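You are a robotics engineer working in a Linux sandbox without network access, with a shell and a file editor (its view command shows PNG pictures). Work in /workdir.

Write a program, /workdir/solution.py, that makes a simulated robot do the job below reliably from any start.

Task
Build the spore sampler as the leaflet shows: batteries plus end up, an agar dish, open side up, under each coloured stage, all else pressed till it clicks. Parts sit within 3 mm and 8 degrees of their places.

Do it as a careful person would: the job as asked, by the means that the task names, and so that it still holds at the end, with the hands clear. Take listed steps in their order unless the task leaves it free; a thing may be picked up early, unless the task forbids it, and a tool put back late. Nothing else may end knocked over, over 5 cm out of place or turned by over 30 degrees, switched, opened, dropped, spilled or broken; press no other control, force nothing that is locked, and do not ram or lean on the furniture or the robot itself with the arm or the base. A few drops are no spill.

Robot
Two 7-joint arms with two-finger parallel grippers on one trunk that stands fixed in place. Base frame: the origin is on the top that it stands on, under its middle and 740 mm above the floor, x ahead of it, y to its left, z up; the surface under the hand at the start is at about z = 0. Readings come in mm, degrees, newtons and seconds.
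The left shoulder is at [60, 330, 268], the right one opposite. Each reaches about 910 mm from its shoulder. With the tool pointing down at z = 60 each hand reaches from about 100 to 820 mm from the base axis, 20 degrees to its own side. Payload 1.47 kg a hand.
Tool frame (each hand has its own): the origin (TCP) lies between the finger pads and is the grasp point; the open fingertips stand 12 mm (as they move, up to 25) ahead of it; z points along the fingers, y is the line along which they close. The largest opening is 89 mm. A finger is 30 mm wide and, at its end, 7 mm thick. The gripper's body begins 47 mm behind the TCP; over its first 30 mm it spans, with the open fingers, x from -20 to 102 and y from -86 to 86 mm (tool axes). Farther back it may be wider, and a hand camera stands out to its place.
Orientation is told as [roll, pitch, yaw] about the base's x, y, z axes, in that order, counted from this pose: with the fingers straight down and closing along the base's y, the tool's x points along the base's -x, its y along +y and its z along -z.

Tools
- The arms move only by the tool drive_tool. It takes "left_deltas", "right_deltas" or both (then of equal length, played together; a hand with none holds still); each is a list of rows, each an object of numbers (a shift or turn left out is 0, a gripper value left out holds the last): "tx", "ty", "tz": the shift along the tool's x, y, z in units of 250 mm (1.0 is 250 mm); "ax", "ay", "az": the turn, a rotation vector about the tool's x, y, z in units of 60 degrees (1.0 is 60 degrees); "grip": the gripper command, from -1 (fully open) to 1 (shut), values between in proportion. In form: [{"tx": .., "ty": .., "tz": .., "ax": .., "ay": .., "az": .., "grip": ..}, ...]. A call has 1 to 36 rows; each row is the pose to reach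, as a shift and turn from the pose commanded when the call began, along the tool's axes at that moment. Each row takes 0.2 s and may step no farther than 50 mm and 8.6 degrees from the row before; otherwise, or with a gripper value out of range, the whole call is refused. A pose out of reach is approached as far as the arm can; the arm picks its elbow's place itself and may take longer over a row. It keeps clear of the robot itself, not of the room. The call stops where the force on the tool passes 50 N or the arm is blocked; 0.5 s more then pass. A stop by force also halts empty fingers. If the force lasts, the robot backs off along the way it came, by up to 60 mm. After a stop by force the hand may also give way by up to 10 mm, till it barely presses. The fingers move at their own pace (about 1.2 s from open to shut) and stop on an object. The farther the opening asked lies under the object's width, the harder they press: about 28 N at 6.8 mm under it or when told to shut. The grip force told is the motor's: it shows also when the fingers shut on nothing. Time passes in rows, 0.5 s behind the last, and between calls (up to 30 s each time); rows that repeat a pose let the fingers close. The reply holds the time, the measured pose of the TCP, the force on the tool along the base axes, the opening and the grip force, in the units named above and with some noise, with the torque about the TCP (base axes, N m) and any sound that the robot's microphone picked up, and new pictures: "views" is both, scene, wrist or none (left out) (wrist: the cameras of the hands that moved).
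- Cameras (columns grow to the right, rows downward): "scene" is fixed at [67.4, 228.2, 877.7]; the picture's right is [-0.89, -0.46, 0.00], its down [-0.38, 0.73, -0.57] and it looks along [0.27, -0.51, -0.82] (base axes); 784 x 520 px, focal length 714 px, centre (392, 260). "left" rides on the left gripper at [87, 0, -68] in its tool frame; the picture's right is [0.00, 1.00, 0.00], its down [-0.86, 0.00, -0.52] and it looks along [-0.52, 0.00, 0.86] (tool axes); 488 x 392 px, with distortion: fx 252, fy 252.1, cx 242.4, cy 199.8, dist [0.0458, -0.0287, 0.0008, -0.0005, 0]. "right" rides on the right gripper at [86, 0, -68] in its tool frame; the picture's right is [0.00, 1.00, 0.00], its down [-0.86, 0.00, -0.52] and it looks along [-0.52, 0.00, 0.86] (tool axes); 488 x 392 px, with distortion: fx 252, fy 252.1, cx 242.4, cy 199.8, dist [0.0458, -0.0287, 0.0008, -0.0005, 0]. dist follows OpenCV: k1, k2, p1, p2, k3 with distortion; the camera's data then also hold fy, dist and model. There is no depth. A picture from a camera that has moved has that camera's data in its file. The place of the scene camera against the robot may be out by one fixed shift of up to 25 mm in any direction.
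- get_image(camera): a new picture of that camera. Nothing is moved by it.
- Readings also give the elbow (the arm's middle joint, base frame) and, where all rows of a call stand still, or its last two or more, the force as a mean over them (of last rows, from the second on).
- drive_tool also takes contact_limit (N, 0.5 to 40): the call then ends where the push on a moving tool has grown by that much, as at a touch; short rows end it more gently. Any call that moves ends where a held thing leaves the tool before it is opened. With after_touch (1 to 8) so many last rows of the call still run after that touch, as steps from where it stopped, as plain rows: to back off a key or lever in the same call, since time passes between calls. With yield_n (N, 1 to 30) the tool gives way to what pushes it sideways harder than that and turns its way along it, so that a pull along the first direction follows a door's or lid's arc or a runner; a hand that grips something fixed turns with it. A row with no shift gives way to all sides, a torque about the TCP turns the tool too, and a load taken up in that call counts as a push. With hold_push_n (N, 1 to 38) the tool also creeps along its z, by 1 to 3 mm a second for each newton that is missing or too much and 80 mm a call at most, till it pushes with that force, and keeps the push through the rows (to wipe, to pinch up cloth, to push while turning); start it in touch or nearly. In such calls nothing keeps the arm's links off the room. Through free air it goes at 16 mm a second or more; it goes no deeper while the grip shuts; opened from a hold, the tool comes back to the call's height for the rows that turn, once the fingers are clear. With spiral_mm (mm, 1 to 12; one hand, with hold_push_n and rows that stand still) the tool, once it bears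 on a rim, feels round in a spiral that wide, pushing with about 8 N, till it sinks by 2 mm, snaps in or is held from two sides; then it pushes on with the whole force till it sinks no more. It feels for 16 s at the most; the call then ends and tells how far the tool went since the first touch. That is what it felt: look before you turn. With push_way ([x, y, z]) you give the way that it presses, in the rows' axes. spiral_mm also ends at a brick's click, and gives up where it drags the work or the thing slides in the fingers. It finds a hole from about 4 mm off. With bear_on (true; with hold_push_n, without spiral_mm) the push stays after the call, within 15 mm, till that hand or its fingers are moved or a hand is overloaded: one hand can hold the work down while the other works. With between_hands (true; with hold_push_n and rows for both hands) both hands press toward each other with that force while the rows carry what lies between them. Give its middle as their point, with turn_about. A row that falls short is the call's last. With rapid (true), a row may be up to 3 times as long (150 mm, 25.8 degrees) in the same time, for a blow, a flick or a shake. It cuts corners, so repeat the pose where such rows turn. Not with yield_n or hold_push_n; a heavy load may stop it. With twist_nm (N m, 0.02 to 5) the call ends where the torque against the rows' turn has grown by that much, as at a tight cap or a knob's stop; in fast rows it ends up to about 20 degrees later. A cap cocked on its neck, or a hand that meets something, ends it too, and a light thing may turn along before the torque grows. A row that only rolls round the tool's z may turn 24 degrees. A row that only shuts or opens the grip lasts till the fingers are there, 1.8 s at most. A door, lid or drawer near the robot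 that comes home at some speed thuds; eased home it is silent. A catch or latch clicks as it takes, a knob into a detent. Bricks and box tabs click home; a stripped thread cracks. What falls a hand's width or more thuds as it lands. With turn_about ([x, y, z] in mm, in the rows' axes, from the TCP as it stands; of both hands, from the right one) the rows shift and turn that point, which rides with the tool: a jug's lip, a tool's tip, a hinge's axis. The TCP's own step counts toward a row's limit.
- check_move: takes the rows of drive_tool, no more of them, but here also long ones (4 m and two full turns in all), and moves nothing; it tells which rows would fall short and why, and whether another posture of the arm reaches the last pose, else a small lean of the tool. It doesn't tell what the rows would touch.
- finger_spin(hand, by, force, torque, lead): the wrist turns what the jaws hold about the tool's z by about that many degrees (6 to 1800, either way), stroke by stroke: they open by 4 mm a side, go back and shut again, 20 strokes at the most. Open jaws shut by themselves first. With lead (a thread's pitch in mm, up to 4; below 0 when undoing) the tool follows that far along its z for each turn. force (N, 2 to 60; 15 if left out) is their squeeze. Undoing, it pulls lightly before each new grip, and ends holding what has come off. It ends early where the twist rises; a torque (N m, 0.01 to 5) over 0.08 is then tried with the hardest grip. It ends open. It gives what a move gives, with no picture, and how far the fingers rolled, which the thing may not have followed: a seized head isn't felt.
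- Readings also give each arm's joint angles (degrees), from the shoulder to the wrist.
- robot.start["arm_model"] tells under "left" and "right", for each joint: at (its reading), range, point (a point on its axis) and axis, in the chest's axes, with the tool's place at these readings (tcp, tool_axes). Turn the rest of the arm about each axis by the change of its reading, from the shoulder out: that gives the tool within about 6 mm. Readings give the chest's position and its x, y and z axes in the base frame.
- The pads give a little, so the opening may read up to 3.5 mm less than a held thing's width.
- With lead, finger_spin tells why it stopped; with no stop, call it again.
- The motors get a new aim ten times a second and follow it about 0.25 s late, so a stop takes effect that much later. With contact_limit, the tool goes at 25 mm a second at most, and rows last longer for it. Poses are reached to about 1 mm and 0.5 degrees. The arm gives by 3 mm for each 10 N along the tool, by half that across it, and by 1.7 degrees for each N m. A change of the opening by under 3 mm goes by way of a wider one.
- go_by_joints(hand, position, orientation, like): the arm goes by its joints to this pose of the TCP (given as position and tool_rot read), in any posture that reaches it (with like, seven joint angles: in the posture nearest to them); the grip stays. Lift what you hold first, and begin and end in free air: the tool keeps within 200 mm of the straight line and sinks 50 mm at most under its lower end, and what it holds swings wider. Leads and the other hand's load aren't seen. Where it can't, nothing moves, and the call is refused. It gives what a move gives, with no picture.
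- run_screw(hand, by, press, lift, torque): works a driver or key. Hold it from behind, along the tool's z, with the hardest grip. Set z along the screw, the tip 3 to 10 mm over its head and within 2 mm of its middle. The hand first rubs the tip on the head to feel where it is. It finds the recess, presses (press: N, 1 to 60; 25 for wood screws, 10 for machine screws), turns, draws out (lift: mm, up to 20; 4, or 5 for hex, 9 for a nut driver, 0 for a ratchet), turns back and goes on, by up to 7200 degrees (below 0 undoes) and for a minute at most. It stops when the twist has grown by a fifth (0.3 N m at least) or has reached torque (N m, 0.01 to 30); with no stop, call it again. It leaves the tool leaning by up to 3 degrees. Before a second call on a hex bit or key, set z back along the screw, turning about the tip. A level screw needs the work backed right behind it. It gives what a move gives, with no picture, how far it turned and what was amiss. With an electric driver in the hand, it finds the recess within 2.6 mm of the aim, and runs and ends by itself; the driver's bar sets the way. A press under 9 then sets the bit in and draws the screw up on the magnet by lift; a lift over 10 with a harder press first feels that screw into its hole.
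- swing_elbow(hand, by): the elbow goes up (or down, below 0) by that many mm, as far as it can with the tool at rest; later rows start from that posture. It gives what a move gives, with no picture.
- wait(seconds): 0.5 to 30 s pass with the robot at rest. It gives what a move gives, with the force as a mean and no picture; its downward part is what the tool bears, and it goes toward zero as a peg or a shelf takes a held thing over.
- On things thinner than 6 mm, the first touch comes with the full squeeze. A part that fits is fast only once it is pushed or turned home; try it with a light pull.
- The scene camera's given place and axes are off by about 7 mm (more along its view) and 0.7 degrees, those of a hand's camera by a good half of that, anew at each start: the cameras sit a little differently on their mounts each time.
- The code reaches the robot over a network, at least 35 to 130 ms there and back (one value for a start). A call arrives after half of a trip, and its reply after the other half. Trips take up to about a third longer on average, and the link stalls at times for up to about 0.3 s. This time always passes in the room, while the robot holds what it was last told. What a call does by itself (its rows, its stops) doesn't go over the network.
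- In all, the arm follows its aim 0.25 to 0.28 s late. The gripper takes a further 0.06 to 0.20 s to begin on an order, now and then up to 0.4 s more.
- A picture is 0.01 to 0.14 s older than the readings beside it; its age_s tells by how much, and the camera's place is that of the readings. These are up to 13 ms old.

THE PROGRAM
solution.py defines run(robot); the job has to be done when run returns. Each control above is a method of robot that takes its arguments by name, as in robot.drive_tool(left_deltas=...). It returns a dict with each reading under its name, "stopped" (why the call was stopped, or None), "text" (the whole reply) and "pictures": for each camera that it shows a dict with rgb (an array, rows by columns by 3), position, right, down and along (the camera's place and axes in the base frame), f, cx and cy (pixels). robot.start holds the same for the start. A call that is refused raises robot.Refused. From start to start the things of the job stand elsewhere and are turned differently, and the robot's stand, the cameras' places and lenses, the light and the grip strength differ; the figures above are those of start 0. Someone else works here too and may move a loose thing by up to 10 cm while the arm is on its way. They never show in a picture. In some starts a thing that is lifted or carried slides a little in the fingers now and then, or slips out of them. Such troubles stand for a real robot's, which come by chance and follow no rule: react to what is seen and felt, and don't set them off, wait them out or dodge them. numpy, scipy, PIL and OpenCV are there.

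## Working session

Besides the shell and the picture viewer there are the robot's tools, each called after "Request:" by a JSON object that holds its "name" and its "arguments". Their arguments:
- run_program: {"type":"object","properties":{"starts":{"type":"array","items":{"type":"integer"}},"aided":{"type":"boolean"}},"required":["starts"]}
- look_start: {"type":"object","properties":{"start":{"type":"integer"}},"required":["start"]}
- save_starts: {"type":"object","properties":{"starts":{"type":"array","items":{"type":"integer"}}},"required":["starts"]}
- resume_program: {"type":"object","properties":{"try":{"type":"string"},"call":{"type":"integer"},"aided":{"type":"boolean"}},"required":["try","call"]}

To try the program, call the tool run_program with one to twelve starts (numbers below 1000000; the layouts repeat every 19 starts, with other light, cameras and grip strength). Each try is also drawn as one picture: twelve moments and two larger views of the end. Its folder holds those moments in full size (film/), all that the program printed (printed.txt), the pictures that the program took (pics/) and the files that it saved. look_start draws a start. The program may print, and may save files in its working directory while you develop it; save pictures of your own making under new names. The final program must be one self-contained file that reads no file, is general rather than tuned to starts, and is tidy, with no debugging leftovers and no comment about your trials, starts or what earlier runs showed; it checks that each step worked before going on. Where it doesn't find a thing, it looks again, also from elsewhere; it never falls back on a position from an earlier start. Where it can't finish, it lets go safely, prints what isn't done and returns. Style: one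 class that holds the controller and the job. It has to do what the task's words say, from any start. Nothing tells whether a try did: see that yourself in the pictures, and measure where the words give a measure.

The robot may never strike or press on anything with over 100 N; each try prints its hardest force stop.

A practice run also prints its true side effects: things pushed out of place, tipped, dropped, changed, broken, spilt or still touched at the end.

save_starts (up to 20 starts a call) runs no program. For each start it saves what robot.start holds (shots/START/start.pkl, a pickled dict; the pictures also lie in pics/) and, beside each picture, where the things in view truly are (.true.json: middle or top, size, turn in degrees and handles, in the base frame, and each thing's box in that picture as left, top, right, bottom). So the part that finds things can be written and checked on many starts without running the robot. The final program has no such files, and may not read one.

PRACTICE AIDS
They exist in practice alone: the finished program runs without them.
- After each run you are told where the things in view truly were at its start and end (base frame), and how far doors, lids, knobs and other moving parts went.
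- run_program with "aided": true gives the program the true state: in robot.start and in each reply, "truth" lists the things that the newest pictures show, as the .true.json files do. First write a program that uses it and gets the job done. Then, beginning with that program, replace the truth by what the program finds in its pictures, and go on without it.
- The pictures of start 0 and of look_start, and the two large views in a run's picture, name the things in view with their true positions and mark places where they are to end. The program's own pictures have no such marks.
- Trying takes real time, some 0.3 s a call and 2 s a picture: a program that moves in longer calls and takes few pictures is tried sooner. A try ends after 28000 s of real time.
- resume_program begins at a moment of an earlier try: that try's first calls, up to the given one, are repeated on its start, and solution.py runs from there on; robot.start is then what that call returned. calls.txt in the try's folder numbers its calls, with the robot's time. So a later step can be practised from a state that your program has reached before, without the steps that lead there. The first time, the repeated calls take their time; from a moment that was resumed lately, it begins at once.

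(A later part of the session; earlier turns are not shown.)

Request:
{"name": "run_program", "arguments": {"starts": [131,132,133,134,135,136,137,138,139,140,141,142]}}

```text
start 131: the program ran to its end; ended at 966 s after 778 calls; force stops 0; side effects: none; picture: runs/053_start131/film.png
truly, at the start (base frame, mm): sampler base middle [393.0, -130.0, 35.0], turned -90.0 degrees; agar dish middle [264.0, -278.0, 17.0], turned 77.0 degrees; agar dish middle [249.0, -489.0, 8.0], turned 133.0 degrees; agar dish middle [485.0, -64.0, 17.0], turned 61.0 degrees; agar dish middle [304.0, -192.0, 17.0], turned 101.0 degrees; agar dish middle [205.0, -148.0, 17.0], turned 100.0 degrees; sampler battery middle [130.0, -226.0, 25.0], turned 47.0 degrees; sampler battery middle [363.0, -426.0, 34.0], turned 33.0 degrees; purple jet stage middle [563.0, 132.0, 14.0], turned 178.0 degrees; blue jet stage middle [468.0, 155.0, 23.0], turned -90.0 degrees; green jet stage middle [479.0, 47.0, 23.0], turned -109.0 degrees; yellow jet stage middle [315.0, 97.0, 23.0], turned 170.0 degrees; red jet stage middle [190.0, 111.0, 23.0], turned 81.0 degrees; inlet cone middle [191.0, -70.0, 29.0], turned 115.0 degrees; dust cap middle [174.0, 8.0, 8.0], turned -62.0 degrees; flow meter middle [211.0, -238.0, 47.0], turned -119.0 degrees
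truly, at the end (base frame, mm): sampler base middle [393.0, -130.0, 35.0], turned -90.0 degrees; purple jet stage middle [393.0, -125.0, 69.0], turned 163.0 degrees; blue jet stage middle [393.0, -125.0, 91.0], turned -120.0 degrees; green jet stage middle [393.0, -125.0, 113.0], turned -123.0 degrees; yellow jet stage middle [393.0, -125.0, 135.0], turned 155.0 degrees; red jet stage middle [393.0, -125.0, 157.0], turned 34.0 degrees; inlet cone middle [393.0, -125.0, 186.0], turned 81.0 degrees; dust cap middle [393.0, -125.0, 202.0], turned -90.0 degrees; flow meter middle [393.0, -56.0, 80.0], turned 117.0 degrees; battery cover middle [393.0, -196.0, 66.0], turned -90.0 degrees
The spore sampler is built.
778 966s END t 966 net 9 pops 1
108 173s   EV None | stopped in row 1 (left hand): the held thing left the tool; the commanded pose is now the measured one w 0.0
109 174s seek [129.2, -227.0, 78.9] {'battery': 1}
124 198s   found [35, 39] battery [127.6, -225.2, 12.4] tilt 89.9 like 0.49 match 0.80  cpu 6
124 198s plan battery [127.6, -225.2, 12.4] tilt 90 left cost 21.5 lean 90/15 w 50 open 62 seat False cpu 0.9
155 254s plan battery [301.8, -370.9, 21.9] tilt 90 right cost 24.2 lean 45/45 w 26 open 38 seat False cpu 0.6
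162 
t 966 calls 778 pics 140 cpu 36 net 9 pops 1

start 132: the program ran to its end; ended at 911 s after 716 calls; force stops 0; side effects: none; picture: runs/053_start132/film.png
truly, at the start (base frame, mm): sampler base middle [393.0, -80.0, 35.0], turned -90.0 degrees; agar dish middle [426.0, -229.0, 17.0], turned -87.0 degrees; agar dish middle [477.0, -351.0, 17.0], turned 28.0 degrees; agar dish middle [495.0, 9.0, 17.0], turned -85.0 degrees; agar dish middle [579.0, -368.0, 8.0], turned 147.0 degrees; agar dish middle [414.0, -340.0, 17.0], turned 75.0 degrees; sampler battery middle [401.0, -287.0, 34.0], turned 83.0 degrees; sampler battery middle [354.0, -445.0, 25.0], turned -12.0 degrees; purple jet stage middle [193.0, 166.0, 23.0], turned 179.0 degrees; blue jet stage middle [388.0, 92.0, 23.0], turned -122.0 degrees; green jet stage middle [590.0, 191.0, 14.0], turned 30.0 degrees; yellow jet stage middle [378.0, 205.0, 23.0], turned -90.0 degrees; red jet stage middle [140.0, 86.0, 14.0], turned -165.0 degrees; inlet cone middle [173.0, -24.0, 26.0], turned 168.0 degrees; dust cap middle [116.0, -115.0, 8.0], turned 40.0 degrees; flow meter middle [203.0, -202.0, 47.0], turned 106.0 degrees
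truly, at the end (base frame, mm): sampler base middle [393.0, -80.0, 35.0], turned -90.0 degrees; purple jet stage middle [393.0, -75.0, 69.0], turned 133.0 degrees; blue jet stage middle [393.0, -75.0, 91.0], turned -137.0 degrees; green jet stage middle [393.0, -75.0, 113.0], turned -1.0 degrees; yellow jet stage middle [393.0, -75.0, 135.0], turned -105.0 degrees; red jet stage middle [393.0, -75.0, 157.0], turned 150.0 degrees; inlet cone middle [393.0, -75.0, 186.0], turned 119.0 degrees; dust cap middle [393.0, -75.0, 202.0], turned 73.0 degrees; flow meter middle [393.0, -6.0, 80.0], turned -29.0 degrees; battery cover middle [393.0, -146.0, 66.0], turned 90.0 degrees
The spore sampler is built.
716 910s END t 910 net 9 pops 3
161 245s seek [495.5, 9.7, 16.5] {'dish': 1}
171 258s   found [45, 48] agar dish [484.8, 105.2, 9.0] tilt 0.0 like 0.81 match 0.87  cpu 0
232 333s seek [484.8, 105.2, 16.5] {'dish': 1}
241 344s   found [60, 63] agar dish [484.9, 105.2, 9.0] tilt 0.0 like 0.79 match 0.86  cpu 0
404 537s   EV pop | None w 38.3
423 564s   pushed purple stage right lean 45 un 0
528 684s seek [174.2, -23.5, 25.1] {'cone': 1}
537 696s   found [108, 111] inlet cone [178.1, -23.4, 6.2] tilt 13.3 like 0.59 match 0.73  cp
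t 910 calls 716 pics 127 cpu 24 net 9 pops 3

start 133: the program ran to its end; ended at 788 s after 647 calls; force stops 0; side effects: none; picture: runs/053_start133/film.png
truly, at the start (base frame, mm): sampler base middle [415.0, -246.0, 35.0], turned 105.0 degrees; agar dish middle [304.0, -667.0, 8.0], turned -94.0 degrees; agar dish middle [277.0, -560.0, 17.0], turned -68.0 degrees; agar dish middle [271.0, -448.0, 17.0], turned 136.0 degrees; agar dish middle [134.0, -471.0, 8.0], turned 177.0 degrees; agar dish middle [421.0, -553.0, 17.0], turned 146.0 degrees; sampler battery middle [422.0, -484.0, 34.0], turned 113.0 degrees; sampler battery middle [201.0, -633.0, 25.0], turned 164.0 degrees; purple jet stage middle [207.0, -122.0, 23.0], turned 20.0 degrees; blue jet stage middle [563.0, 0.0, 14.0], turned -13.0 degrees; green jet stage middle [483.0, -85.0, 23.0], turned -90.0 degrees; yellow jet stage middle [378.0, 5.0, 23.0], turned -90.0 degrees; red jet stage middle [294.0, -77.0, 23.0], turned 59.0 degrees; inlet cone middle [276.0, -213.0, 29.0], turned -127.0 degrees; dust cap middle [446.0, -415.0, 17.0], turned 3.0 degrees; flow meter middle [205.0, -41.0, 47.0], turned -154.0 degrees
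truly, at the end (base frame, mm): sampler base middle [415.0, -246.0, 35.0], turned 105.0 degrees; purple jet stage middle [416.0, -251.0, 69.0], turned 35.0 degrees; blue jet stage middle [416.0, -251.0, 91.0], turned -29.0 degrees; green jet stage middle [416.0, -251.0, 113.0], turned -106.0 degrees; yellow jet stage middle [416.0, -251.0, 135.0], turned -121.0 degrees; red jet stage middle [416.0, -251.0, 157.0], turned 28.0 degrees; inlet cone middle [416.0, -251.0, 186.0], turned -142.0 degrees; dust cap middle [416.0, -251.0, 202.0], turned 34.0 degrees; flow meter middle [434.0, -318.0, 80.0], turned 161.0 degrees; battery cover middle [398.0, -182.0, 66.0], turned -75.0 degrees
The spore sampler is built.
647 788s END t 788 net 9 pops 1
119 194s seek [170.7, -388.4, 17.8] {'cover': 1}
128 205s   found [37, 40] battery cover [172.2, -388.4, 6.8] tilt 7.6 like 0.68 match 0.69  cpu 1
577 701s   EV pop | None w 6.1
578 702s   home dust cap True un 1
594 728s   pushed purple stage right lean 60 un 0
647 788s END t 788 net 9 pops 1
t 788 calls 647 pics 116 cpu 24 net 9 pops 1

start 134: the program ran to its end; ended at 862 s after 715 calls; force stops 0; side effects: none; picture: runs/053_start134/film.png
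truly, at the start (base frame, mm): sampler base middle [393.0, -130.0, 35.0], turned -90.0 degrees; agar dish middle [484.0, -94.0, 17.0], turned 66.0 degrees; agar dish middle [490.0, -202.0, 17.0], turned -60.0 degrees; agar dish middle [341.0, -273.0, 17.0], turned -177.0 degrees; agar dish middle [269.0, -496.0, 8.0], turned -80.0 degrees; agar dish middle [175.0, -333.0, 13.0], turned 9.0 degrees; sampler battery middle [447.0, -374.0, 34.0], turned 104.0 degrees; sampler battery middle [311.0, -34.0, 34.0], turned -147.0 degrees; purple jet stage middle [181.0, -135.0, 21.0], turned -151.0 degrees; blue jet stage middle [473.0, 146.0, 23.0], turned -52.0 degrees; green jet stage middle [471.0, 20.0, 23.0], turned -154.0 degrees; yellow jet stage middle [361.0, 118.0, 23.0], turned -167.0 degrees; red jet stage middle [248.0, 114.0, 23.0], turned 8.0 degrees; inlet cone middle [197.0, -15.0, 29.0], turned -91.0 degrees; dust cap middle [367.0, 49.0, 17.0], turned -176.0 degrees; flow meter middle [373.0, -366.0, 47.0], turned -59.0 degrees
truly, at the end (base frame, mm): sampler base middle [393.0, -130.0, 35.0], turned -90.0 degrees; purple jet stage middle [393.0, -125.0, 69.0], turned -87.0 degrees; blue jet stage middle [393.0, -125.0, 91.0], turned -83.0 degrees; green jet stage middle [393.0, -125.0, 113.0], turned -169.0 degrees; yellow jet stage middle [393.0, -125.0, 135.0], turned 162.0 degrees; red jet stage middle [393.0, -125.0, 157.0], turned -23.0 degrees; inlet cone middle [393.0, -125.0, 186.0], turned -115.0 degrees; dust cap middle [393.0, -125.0, 202.0], turned 170.0 degrees; flow meter middle [393.0, -56.0, 80.0], turned 63.0 degrees; battery cover middle [393.0, -196.0, 66.0], turned -90.0 degrees
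The spore sampler is built.
715 862s END t 862 net 9 pops 1
122 190s seek [180.7, -420.0, 17.5] {'cover': 1}
131 204s   found [38, 41] battery cover [182.7, -420.4, 6.2] tilt 13.4 like 0.72 match 0.79  cpu 1
198 287s seek [181.8, -135.1, 19.6] {'purple': 1}
207 299s   found [53, 56] purple stage [185.4, -134.9, 7.4] tilt 16.2 like 0.65 match 0.78  cpu 0
223 322s   EV None | stopped in row 5 (left hand): the held thing left the tool; the commanded pose is now the measured one w 0.0
224 324s seek [187.6, -134.6, 86.5] {'purple': 1}
233 338s   found [60, 63
t 862 calls 715 pics 132 cpu 25 net 9 pops 1

start 135: the program ran to its end; ended at 756 s after 651 calls; force stops 0; side effects: none; picture: runs/053_start135/film.png
truly, at the start (base frame, mm): sampler base middle [393.0, -80.0, 35.0], turned -90.0 degrees; agar dish middle [493.0, -213.0, 17.0], turned -157.0 degrees; agar dish middle [494.0, -305.0, 17.0], turned 31.0 degrees; agar dish middle [157.0, -78.0, 8.0], turned -65.0 degrees; agar dish middle [302.0, -75.0, 17.0], turned 19.0 degrees; agar dish middle [127.0, -252.0, 8.0], turned -121.0 degrees; sampler battery middle [334.0, -339.0, 34.0], turned 29.0 degrees; sampler battery middle [418.0, -253.0, 34.0], turned -40.0 degrees; purple jet stage middle [364.0, 116.0, 23.0], turned 136.0 degrees; blue jet stage middle [468.0, 205.0, 23.0], turned -90.0 degrees; green jet stage middle [483.0, 115.0, 23.0], turned -90.0 degrees; yellow jet stage middle [253.0, -8.0, 23.0], turned 178.0 degrees; red jet stage middle [212.0, 194.0, 23.0], turned -116.0 degrees; inlet cone middle [177.0, 110.0, 27.0], turned -84.0 degrees; dust cap middle [479.0, -34.0, 17.0], turned -66.0 degrees; flow meter middle [475.0, -112.0, 47.0], turned -107.0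 degrees
truly, at the end (base frame, mm): sampler base middle [393.0, -80.0, 35.0], turned -90.0 degrees; agar dish middle [393.0, -74.0, 151.0], turned -90.0 degrees; purple jet stage middle [393.0, -75.0, 69.0], turned 150.0 degrees; blue jet stage middle [393.0, -75.0, 91.0], turned -121.0 degrees; green jet stage middle [393.0, -75.0, 113.0], turned -104.0 degrees; yellow jet stage middle [393.0, -75.0, 135.0], turned 164.0 degrees; red jet stage middle [393.0, -75.0, 157.0], turned -165.0 degrees; inlet cone middle [393.0, -75.0, 186.0], turned -140.0 degrees; dust cap middle [393.0, -75.0, 203.0], turned -64.0 degrees; flow meter middle [393.0, -6.0, 80.0], turned -62.0 degrees; battery cover middle [393.0, -146.0, 66.0], turned -90.0 degrees
The spore sampler is built.
650 756s END t 756 net 9 pops 0
278 356s seek [156.5, -77.7, 7.5] {'dish': 1}
288 372s   found [67, 70] agar dish [120.1, -8.7, 0.0] tilt 0.0 like 0.69 match 0.87  cpu 0
366 457s   held v85 agar dish [395.5, -77.1, 200.1] tilt 1.8 like 0.47 match 0.74  change [-1.8, -0.4, -0.2] 1.7 deg
419 517s GO refused left [128.5, -251.4, 140.0] it found no way there; nothing moved
422 519s GO refused left [128.5, -251.4, 144.0] it found no way there; nothing moved
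491 594s seek [176.8, 109.8, 26.6] {'cone': 1}
500 605s   found [104, 107] 
t 756 calls 650 pics 123 cpu 22 net 9 pops 0

start 136: the program ran to its end; ended at 1193 s after 903 calls; force stops 0; side effects: none; picture: runs/053_start136/film.png
truly, at the start (base frame, mm): sampler base middle [393.0, 20.0, 35.0], turned -90.0 degrees; agar dish middle [296.0, -174.0, 17.0], turned 6.0 degrees; agar dish middle [288.0, -111.0, 17.0], turned 89.0 degrees; agar dish middle [165.0, -244.0, 8.0], turned -160.0 degrees; agar dish middle [243.0, -237.0, 17.0], turned -44.0 degrees; agar dish middle [129.0, 63.0, 8.0], turned 178.0 degrees; sampler battery middle [504.0, 98.0, 34.0], turned 168.0 degrees; sampler battery middle [381.0, -150.0, 34.0], turned -109.0 degrees; purple jet stage middle [402.0, 195.0, 23.0], turned -18.0 degrees; blue jet stage middle [272.0, 173.0, 23.0], turned 24.0 degrees; green jet stage middle [483.0, 215.0, 23.0], turned -90.0 degrees; yellow jet stage middle [172.0, 187.0, 19.0], turned -68.0 degrees; red jet stage middle [391.0, 304.0, 23.0], turned 159.0 degrees; inlet cone middle [552.0, 307.0, 25.0], turned 163.0 degrees; dust cap middle [241.0, -30.0, 17.0], turned -121.0 degrees; flow meter middle [295.0, 39.0, 47.0], turned -15.0 degrees
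truly, at the end (base frame, mm): sampler base middle [393.0, 20.0, 35.0], turned -90.0 degrees; purple jet stage middle [393.0, 25.0, 69.0], turned -4.0 degrees; blue jet stage middle [393.0, 25.0, 91.0], turned -8.0 degrees; green jet stage middle [393.0, 25.0, 113.0], turned -87.0 degrees; yellow jet stage middle [393.0, 25.0, 135.0], turned -89.0 degrees; red jet stage middle [393.0, 25.0, 157.0], turned 119.0 degrees; inlet cone middle [393.0, 25.0, 186.0], turned 118.0 degrees; dust cap middle [393.0, 25.0, 202.0], turned -107.0 degrees; flow meter middle [393.0, 94.0, 80.0], turned 2.0 degrees; battery cover middle [393.0, -46.0, 66.0], turned -90.0 degrees
The spore sampler is built.
903 1193s END t 1193 net 9 pops 3
91 154s seek [504.8, 98.0, 33.9] {'battery': 1}
101 170s   found [34, 37] battery [486.1, 46.5, 9.0] tilt 0.0 like 0.51 match 0.79  cpu 0
128 203s seek [182.3, -136.8, 18.2] {'cover': 1}
137 219s   found [44, 47] battery cover [184.5, -136.9, 9.3] tilt 10.4 like 0.77 match 0.89  cpu 1
398 528s seek [172.6, 186.9, 18.4] {'yellow': 1}
407 543s   found [92, 95] yellow stage [171.7, 186.5, 0.0] tilt 0.0 like 0.70 match 0.65  cpu 0
477 622s   EV pop, pop | None w 6.5
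493 636s   EV pop | None w 6.5
50
t 1193 calls 903 pics 176 cpu 54 net 9 pops 3

start 137: the program ran to its end; ended at 880 s after 740 calls; force stops 0; side effects: none; picture: runs/053_start137/film.png
truly, at the start (base frame, mm): sampler base middle [393.0, 20.0, 35.0], turned -90.0 degrees; agar dish middle [543.0, -246.0, 12.0], turned -145.0 degrees; agar dish middle [370.0, -273.0, 17.0], turned 179.0 degrees; agar dish middle [373.0, -118.0, 17.0], turned -4.0 degrees; agar dish middle [225.0, -41.0, 17.0], turned -163.0 degrees; agar dish middle [302.0, -18.0, 17.0], turned 169.0 degrees; sampler battery middle [217.0, -194.0, 34.0], turned -13.0 degrees; sampler battery middle [189.0, -322.0, 13.0], turned 179.0 degrees; purple jet stage middle [385.0, 193.0, 23.0], turned -135.0 degrees; blue jet stage middle [468.0, 305.0, 23.0], turned -90.0 degrees; green jet stage middle [483.0, 215.0, 23.0], turned -90.0 degrees; yellow jet stage middle [378.0, 305.0, 23.0], turned -90.0 degrees; red jet stage middle [143.0, 153.0, 14.0], turned 98.0 degrees; inlet cone middle [242.0, 84.0, 29.0], turned -14.0 degrees; dust cap middle [248.0, -103.0, 17.0], turned -92.0 degrees; flow meter middle [325.0, -246.0, 47.0], turned 57.0 degrees
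truly, at the end (base frame, mm): sampler base middle [393.0, 20.0, 35.0], turned -90.0 degrees; purple jet stage middle [393.0, 25.0, 69.0], turned -120.0 degrees; blue jet stage middle [393.0, 25.0, 91.0], turned -135.0 degrees; green jet stage middle [393.0, 25.0, 113.0], turned -121.0 degrees; yellow jet stage middle [393.0, 25.0, 135.0], turned -131.0 degrees; red jet stage middle [393.0, 25.0, 157.0], turned 69.0 degrees; inlet cone middle [393.0, 25.0, 186.0], turned -32.0 degrees; dust cap middle [393.0, 25.0, 203.0], turned -91.0 degrees; flow meter middle [393.0, 94.0, 80.0], turned -130.0 degrees; battery cover middle [393.0, -46.0, 66.0], turned -90.0 degrees
The spore sampler is built.
740 880s END t 880 net 9 pops 1
92 159s seek [189.1, -322.1, 12.7] {'battery': 1}
102 175s   found [32, 35] battery [189.2, -296.8, 13.8] tilt 91.8 like 0.52 match 0.86  cpu 2
102 175s plan battery [189.2, -296.8, 13.8] tilt 92 right cost 30.3 lean 90/30 w 50 open 62 seat False cpu 0.8
133 215s plan battery [213.3, -220.1, 21.9] tilt 90 left cost 23.0 lean 60/31 w 26 open 38 seat False cpu 0.4
474 590s   held v99 yellow stage [392.3, 23.7, 197.3] tilt 0.4 like 0.49 match 0.49  change [-0.6, -0.1, 4.9] 0.3 deg
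478 595s   held v
t 880 calls 740 pics 131 cpu 32 net 9 pops 1

start 138: the program ran to its end; ended at 1092 s after 861 calls; force stops 0; side effects: none; picture: runs/053_start138/film.png
truly, at the start (base frame, mm): sampler base middle [394.0, -87.0, 35.0], turned -166.0 degrees; agar dish middle [328.0, 25.0, 17.0], turned -32.0 degrees; agar dish middle [374.0, -238.0, 17.0], turned -36.0 degrees; agar dish middle [385.0, -307.0, 17.0], turned 129.0 degrees; agar dish middle [302.0, -363.0, 12.0], turned -171.0 degrees; agar dish middle [173.0, -257.0, 12.0], turned 146.0 degrees; sampler battery middle [313.0, -251.0, 34.0], turned 178.0 degrees; sampler battery middle [571.0, -301.0, 13.0], turned -99.0 degrees; purple jet stage middle [417.0, 81.0, 23.0], turned 40.0 degrees; blue jet stage middle [505.0, 246.0, 23.0], turned 85.0 degrees; green jet stage middle [483.0, 165.0, 23.0], turned -90.0 degrees; yellow jet stage middle [383.0, 174.0, 23.0], turned -33.0 degrees; red jet stage middle [178.0, 55.0, 20.0], turned -159.0 degrees; inlet cone middle [218.0, 156.0, 29.0], turned -109.0 degrees; dust cap middle [215.0, -186.0, 17.0], turned 45.0 degrees; flow meter middle [307.0, 96.0, 47.0], turned -144.0 degrees
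truly, at the end (base frame, mm): sampler base middle [394.0, -87.0, 35.0], turned -166.0 degrees; purple jet stage middle [399.0, -86.0, 69.0], turned 69.0 degrees; blue jet stage middle [399.0, -86.0, 91.0], turned 40.0 degrees; green jet stage middle [399.0, -86.0, 113.0], turned -104.0 degrees; yellow jet stage middle [399.0, -86.0, 135.0], turned -69.0 degrees; red jet stage middle [399.0, -86.0, 157.0], turned 138.0 degrees; inlet cone middle [399.0, -86.0, 186.0], turned -123.0 degrees; dust cap middle [399.0, -86.0, 202.0], turned 73.0 degrees; flow meter middle [466.0, -69.0, 80.0], turned -115.0 degrees; battery cover middle [330.0, -103.0, 66.0], turned -166.0 degrees
The spore sampler is built.
861 1092s END t 1092 net 9 pops 2
65 128s seek [313.1, -251.2, 33.9] {'battery': 1}
77 147s   found [28, 31] battery [220.8, -254.8, 9.0] tilt 0.0 like 0.52 match 0.79  cpu 0
77 147s seek [220.8, -254.8, 33.9] {'battery': 1}
85 157s   found [32, 35] battery [220.7, -254.8, 9.0] tilt 0.0 like 0.40 match 0.72  cpu 4
113 201s seek [571.0, -301.7, 12.9] {'battery': 1}
124 220s   found [42, 45] battery [546.3, -298.4, 13.8] tilt 93.2 like 0.54 match 0.71  cpu 3
124 220s plan battery [546.3, -298.4, 13.8] tilt 93 right cost 13.9 lean 
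t 1092 calls 861 pics 183 cpu 50 net 9 pops 2

start 139: the program ran to its end; ended at 809 s after 658 calls; force stops 0; side effects: none; picture: runs/053_start139/film.png
truly, at the start (base frame, mm): sampler base middle [393.0, -130.0, 35.0], turned -90.0 degrees; agar dish middle [296.0, -406.0, 17.0], turned -113.0 degrees; agar dish middle [418.0, -413.0, 17.0], turned -26.0 degrees; agar dish middle [485.0, -182.0, 17.0], turned -149.0 degrees; agar dish middle [225.0, -342.0, 17.0], turned 172.0 degrees; agar dish middle [123.0, -79.0, 8.0], turned -96.0 degrees; sampler battery middle [303.0, -139.0, 34.0], turned 102.0 degrees; sampler battery middle [258.0, 6.0, 34.0], turned 144.0 degrees; purple jet stage middle [280.0, -202.0, 23.0], turned 75.0 degrees; blue jet stage middle [536.0, 156.0, 21.0], turned -172.0 degrees; green jet stage middle [487.0, 28.0, 23.0], turned -176.0 degrees; yellow jet stage middle [197.0, 117.0, 23.0], turned -97.0 degrees; red jet stage middle [366.0, 26.0, 23.0], turned -27.0 degrees; inlet cone middle [165.0, -210.0, 25.0], turned 104.0 degrees; dust cap middle [381.0, 94.0, 17.0], turned 164.0 degrees; flow meter middle [304.0, -298.0, 47.0], turned 136.0 degrees
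truly, at the end (base frame, mm): sampler base middle [393.0, -130.0, 35.0], turned -90.0 degrees; purple jet stage middle [393.0, -125.0, 69.0], turned 90.0 degrees; blue jet stage middle [393.0, -125.0, 91.0], turned 144.0 degrees; green jet stage middle [393.0, -125.0, 113.0], turned 168.0 degrees; yellow jet stage middle [393.0, -125.0, 135.0], turned -143.0 degrees; red jet stage middle [393.0, -125.0, 157.0], turned -41.0 degrees; inlet cone middle [393.0, -125.0, 186.0], turned 152.0 degrees; dust cap middle [393.0, -125.0, 203.0], turned 152.0 degrees; flow meter middle [393.0, -56.0, 80.0], turned 16.0 degrees; battery cover middle [393.0, -196.0, 66.0], turned -90.0 degrees
The spore sampler is built.
657 809s END t 809 net 9 pops 0
61 105s survey base [392.6, -129.9, 8.7] yaw -90 match 0.96 missing {} cpu 14
113 180s seek [179.9, -444.1, 14.4] {'cover': 1}
124 197s   found [38, 41] battery cover [181.4, -447.7, 6.7] tilt 9.3 like 0.73 match 0.86  cpu 1
252 350s seek [535.7, 155.7, 20.3] {'blue': 1}
263 367s   found [64, 67] blue stage [532.2, 155.7, 7.1] tilt 16.3 like 0.62 match 0.70  cpu 0
507 630s seek [164.1, -210.1, 24.2] {'cone': 1}
516 644s   found [106, 109] inlet cone [167.9, -210.2, 4.4] tilt 10.6 like 0.60 match
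t 809 calls 657 pics 125 cpu 28 net 9 pops 0

start 140: the program ran to its end; ended at 928 s after 766 calls; force stops 0; side effects: none; picture: runs/053_start140/film.png
truly, at the start (base frame, mm): sampler base middle [393.0, 120.0, 35.0], turned -90.0 degrees; agar dish middle [576.0, -167.0, 8.0], turned -117.0 degrees; agar dish middle [481.0, -142.0, 17.0], turned -78.0 degrees; agar dish middle [103.0, -56.0, 8.0], turned -136.0 degrees; agar dish middle [289.0, -307.0, 8.0], turned 122.0 degrees; agar dish middle [146.0, -148.0, 8.0], turned -167.0 degrees; sampler battery middle [408.0, -42.0, 34.0], turned 159.0 degrees; sampler battery middle [413.0, -166.0, 34.0], turned 67.0 degrees; purple jet stage middle [226.0, 365.0, 23.0], turned 11.0 degrees; blue jet stage middle [492.0, 403.0, 23.0], turned 22.0 degrees; green jet stage middle [483.0, 315.0, 23.0], turned -90.0 degrees; yellow jet stage middle [381.0, 361.0, 23.0], turned 109.0 degrees; red jet stage middle [303.0, 355.0, 23.0], turned -90.0 degrees; inlet cone middle [269.0, 192.0, 29.0], turned 89.0 degrees; dust cap middle [353.0, 283.0, 17.0], turned -67.0 degrees; flow meter middle [306.0, 65.0, 47.0], turned 140.0 degrees
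truly, at the end (base frame, mm): sampler base middle [393.0, 120.0, 35.0], turned -90.0 degrees; purple jet stage middle [393.0, 125.0, 69.0], turned -26.0 degrees; blue jet stage middle [393.0, 125.0, 91.0], turned -23.0 degrees; green jet stage middle [393.0, 125.0, 113.0], turned -121.0 degrees; yellow jet stage middle [393.0, 125.0, 135.0], turned 79.0 degrees; red jet stage middle [393.0, 125.0, 157.0], turned -116.0 degrees; inlet cone middle [393.0, 125.0, 186.0], turned 69.0 degrees; dust cap middle [393.0, 125.0, 202.0], turned -83.0 degrees; flow meter middle [393.0, 194.0, 80.0], turned -146.0 degrees; battery cover middle [393.0, 54.0, 66.0], turned 89.0 degrees
The spore sampler is built.
766 928s END t 928 net 9 pops 4
64 103s survey base [392.7, 119.8, 8.7] yaw -90 match 0.92 missing {} cpu 16
69 121s seek [408.3, -42.3, 33.9] {'battery': 1}
79 137s   found [28, 31] battery [459.9, -85.1, 9.0] tilt 0.0 like 0.50 match 0.92  cpu 0
136 205s seek [162.6, 98.6, 15.3] {'cover': 1}
145 219s   found [44, 47] battery cover [164.6, 98.6, 6.3] tilt 7.9 like 0.70 match 0.82  cpu 1
344 450s   held v78 agar dish [386.7, 128.8, 171.6] tilt 25.7 like 0.51 match 0.65  change [7.2, 0.2, 6.6] 25.6 deg
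540 664s   EV snap, pop |
t 928 calls 766 pics 123 cpu 29 net 9 pops 4

start 141: the program ran to its end; ended at 855 s after 692 calls; force stops 0; side effects: none; picture: runs/053_start141/film.png
truly, at the start (base frame, mm): sampler base middle [393.0, -280.0, 35.0], turned -90.0 degrees; agar dish middle [486.0, -278.0, 17.0], turned 42.0 degrees; agar dish middle [478.0, -352.0, 17.0], turned 170.0 degrees; agar dish middle [202.0, -336.0, 17.0], turned 163.0 degrees; agar dish middle [292.0, -393.0, 17.0], turned -113.0 degrees; agar dish middle [180.0, -222.0, 14.0], turned -97.0 degrees; sampler battery middle [111.0, -453.0, 25.0], turned -163.0 degrees; sampler battery middle [413.0, -544.0, 34.0], turned -106.0 degrees; purple jet stage middle [403.0, -97.0, 23.0], turned 9.0 degrees; blue jet stage middle [588.0, -15.0, 14.0], turned 164.0 degrees; green jet stage middle [432.0, -11.0, 23.0], turned -89.0 degrees; yellow jet stage middle [233.0, -38.0, 23.0], turned 33.0 degrees; red jet stage middle [319.0, -70.0, 23.0], turned -5.0 degrees; inlet cone middle [196.0, -133.0, 29.0], turned -65.0 degrees; dust cap middle [300.0, -167.0, 17.0], turned 8.0 degrees; flow meter middle [309.0, -251.0, 47.0], turned 140.0 degrees
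truly, at the end (base frame, mm): sampler base middle [393.0, -280.0, 35.0], turned -90.0 degrees; agar dish middle [393.0, -274.0, 151.0], turned -52.0 degrees; purple jet stage middle [393.0, -275.0, 69.0], turned 10.0 degrees; blue jet stage middle [393.0, -275.0, 91.0], turned 142.0 degrees; green jet stage middle [393.0, -275.0, 113.0], turned -120.0 degrees; yellow jet stage middle [393.0, -275.0, 135.0], turned -11.0 degrees; red jet stage middle [393.0, -275.0, 157.0], turned -35.0 degrees; inlet cone middle [393.0, -275.0, 186.0], turned -112.0 degrees; dust cap middle [393.0, -275.0, 202.0], turned -20.0 degrees; flow meter middle [393.0, -206.0, 80.0], turned 163.0 degrees; battery cover middle [393.0, -346.0, 66.0], turned -90.0 degrees
The spore sampler is built.
692 854s END t 854 net 9 pops 2
125 206s seek [260.7, -507.8, 19.6] {'cover': 1}
135 218s   found [39, 42] battery cover [347.9, -543.5, 9.0] tilt 0.0 like 0.76 match 0.69  cpu 1
135 218s seek [347.9, -543.5, 19.6] {'cover': 1}
143 229s   found [43, 46] battery cover [348.0, -543.5, 9.0] tilt 0.0 like 0.77 match 0.86  cpu 1
448 566s seek [180.1, -221.8, 14.1] {'dish': 1}
457 582s   found [96, 99] agar dish [179.3, -221.8, 5.9] tilt 12.1 like 0.71 match 0.71  cpu 0
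624 772s   EV pop, pop | None w 4.9
627 774s   home dust cap Tr
t 854 calls 692 pics 126 cpu 25 net 9 pops 2

start 142: the program ran to its end; ended at 775 s after 656 calls; force stops 0; side effects: none; picture: runs/053_start142/film.png
truly, at the start (base frame, mm): sampler base middle [365.0, -103.0, 35.0], turned 88.0 degrees; agar dish middle [301.0, -247.0, 17.0], turned 31.0 degrees; agar dish middle [471.0, -104.0, 17.0], turned 161.0 degrees; agar dish middle [235.0, -232.0, 17.0], turned 105.0 degrees; agar dish middle [451.0, -316.0, 17.0], turned 95.0 degrees; agar dish middle [148.0, -247.0, 8.0], turned -127.0 degrees; sampler battery middle [398.0, -266.0, 34.0], turned -70.0 degrees; sampler battery middle [104.0, -111.0, 25.0], turned -163.0 degrees; purple jet stage middle [470.0, 8.0, 23.0], turned 107.0 degrees; blue jet stage middle [468.0, 205.0, 23.0], turned -90.0 degrees; green jet stage middle [176.0, 140.0, 20.0], turned 174.0 degrees; yellow jet stage middle [388.0, 195.0, 23.0], turned -73.0 degrees; red jet stage middle [303.0, 155.0, 23.0], turned -90.0 degrees; inlet cone middle [316.0, 62.0, 29.0], turned -10.0 degrees; dust cap middle [219.0, -93.0, 17.0], turned -3.0 degrees; flow meter middle [454.0, 84.0, 47.0], turned 147.0 degrees
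truly, at the end (base frame, mm): sampler base middle [365.0, -103.0, 35.0], turned 88.0 degrees; purple jet stage middle [365.0, -108.0, 69.0], turned 105.0 degrees; blue jet stage middle [365.0, -108.0, 91.0], turned -121.0 degrees; green jet stage middle [365.0, -108.0, 113.0], turned 114.0 degrees; yellow jet stage middle [365.0, -108.0, 135.0], turned -89.0 degrees; red jet stage middle [365.0, -108.0, 157.0], turned -106.0 degrees; inlet cone middle [365.0, -108.0, 186.0], turned -22.0 degrees; dust cap middle [365.0, -108.0, 203.0], turned 9.0 degrees; flow meter middle [363.0, -177.0, 80.0], turned 177.0 degrees; battery cover middle [367.0, -37.0, 66.0], turned 88.0 degrees
The spore sampler is built.
656 775s END t 775 net 9 pops 0
150 219s seek [470.7, -104.4, 16.5] {'dish': 1}
160 234s   found [45, 48] agar dish [451.5, -154.1, 9.0] tilt 0.0 like 0.74 match 0.87  cpu 0
318 395s seek [175.8, 139.5, 19.1] {'green': 1}
327 409s   found [77, 80] green stage [178.9, 139.3, 6.7] tilt 14.5 like 0.66 match 0.79  cpu 0
656 775s END t 775 net 9 pops 0
t 775 calls 656 pics 125 cpu 23 net 9 pops 0
```

```bash
cd /workdir; ls; cat build.sh; wc -l src/*; ls -d */ | head -80
```

```text
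__pycache__
ba0.py
build.sh
dev_collect.py
dev_tail.py
dims.py
e1.py
e10.py
e11.py
e12.py
e2.py
e20.py
e21.py
e22.py
e23.py
e24.py
e3.py
e4.py
e5.py
e6.py
e7.py
e8.py
e9.py
ev.sh
exp2_tail.py
exp3_tail.py
exp_tail.py
fitbase.py
lg.sh
lib0.py
mkres.py
mock.py
mont.py
off.py
pics
pv.py
rl.py
rp.py
runs
shots
solution.py
src
start0
sub.py
sv.sh
t1.py
t10.py
t11.py
t12.py
t13.py
t14.py
t15.py
t16.py
t17.py
t18.py
t2.py
t20.py
t21.py
t22.py
t23.py
t24.py
t25.py
t26.py
t27.py
t3.py
t30.py
t31.py
t32.py
t33.py
t34.py
t35.py
t36.py
t37.py
t38.py
t4.py
t40.py
t41.py
t42.py
t43.py
t44.py
t45.py
t46.py
t47.py
t5.py
t50.py
t51.py
t52.py
t53.py
t54.py
t6.py
t60.py
t61.py
t62.py
t63.py
t64.py
t65.py
t66.py
t67.py
t68.py
t69.py
t7.py
t70.py
t71.py
t72.py
t73.py
t74.py
t8.py
t80.py
t81.py
t82.py
t83.py
t84.py
t85.py
t86.py
t87.py
t88.py
t89.py
t9.py
t90.py
t91.py
t92.py
t93.py
t94.py
t95.py
t96.py
t97.py
t98.py
t99.py
tmp
tools_mont.py
vis0.py
x1.py
x10.py
x11.py
x12.py
x13.py
x14.py
x2.py
x3.py
x4.py
x5.py
x6.py
x7.py
x8.py
x9.py
#!/bin/sh
cd /workdir
if [ "$1" = final ]; then cat src/*.py > solution.py; else cat src/*.py dev_tail.py > solution.py; fi
python3 -m py_compile solution.py && wc -l solution.py
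   30 src/10_head.py
   73 src/15_geom.py
  152 src/17_shapes.py
   88 src/18_kit.py
  162 src/20_motion.py
  183 src/30_vision.py
  235 src/35_find.py
  231 src/40_plan.py
  236 src/50_look.py
  408 src/60_job.py
 1798 total
__pycache__/
pics/
runs/
shots/
src/
start0/
tmp/
```

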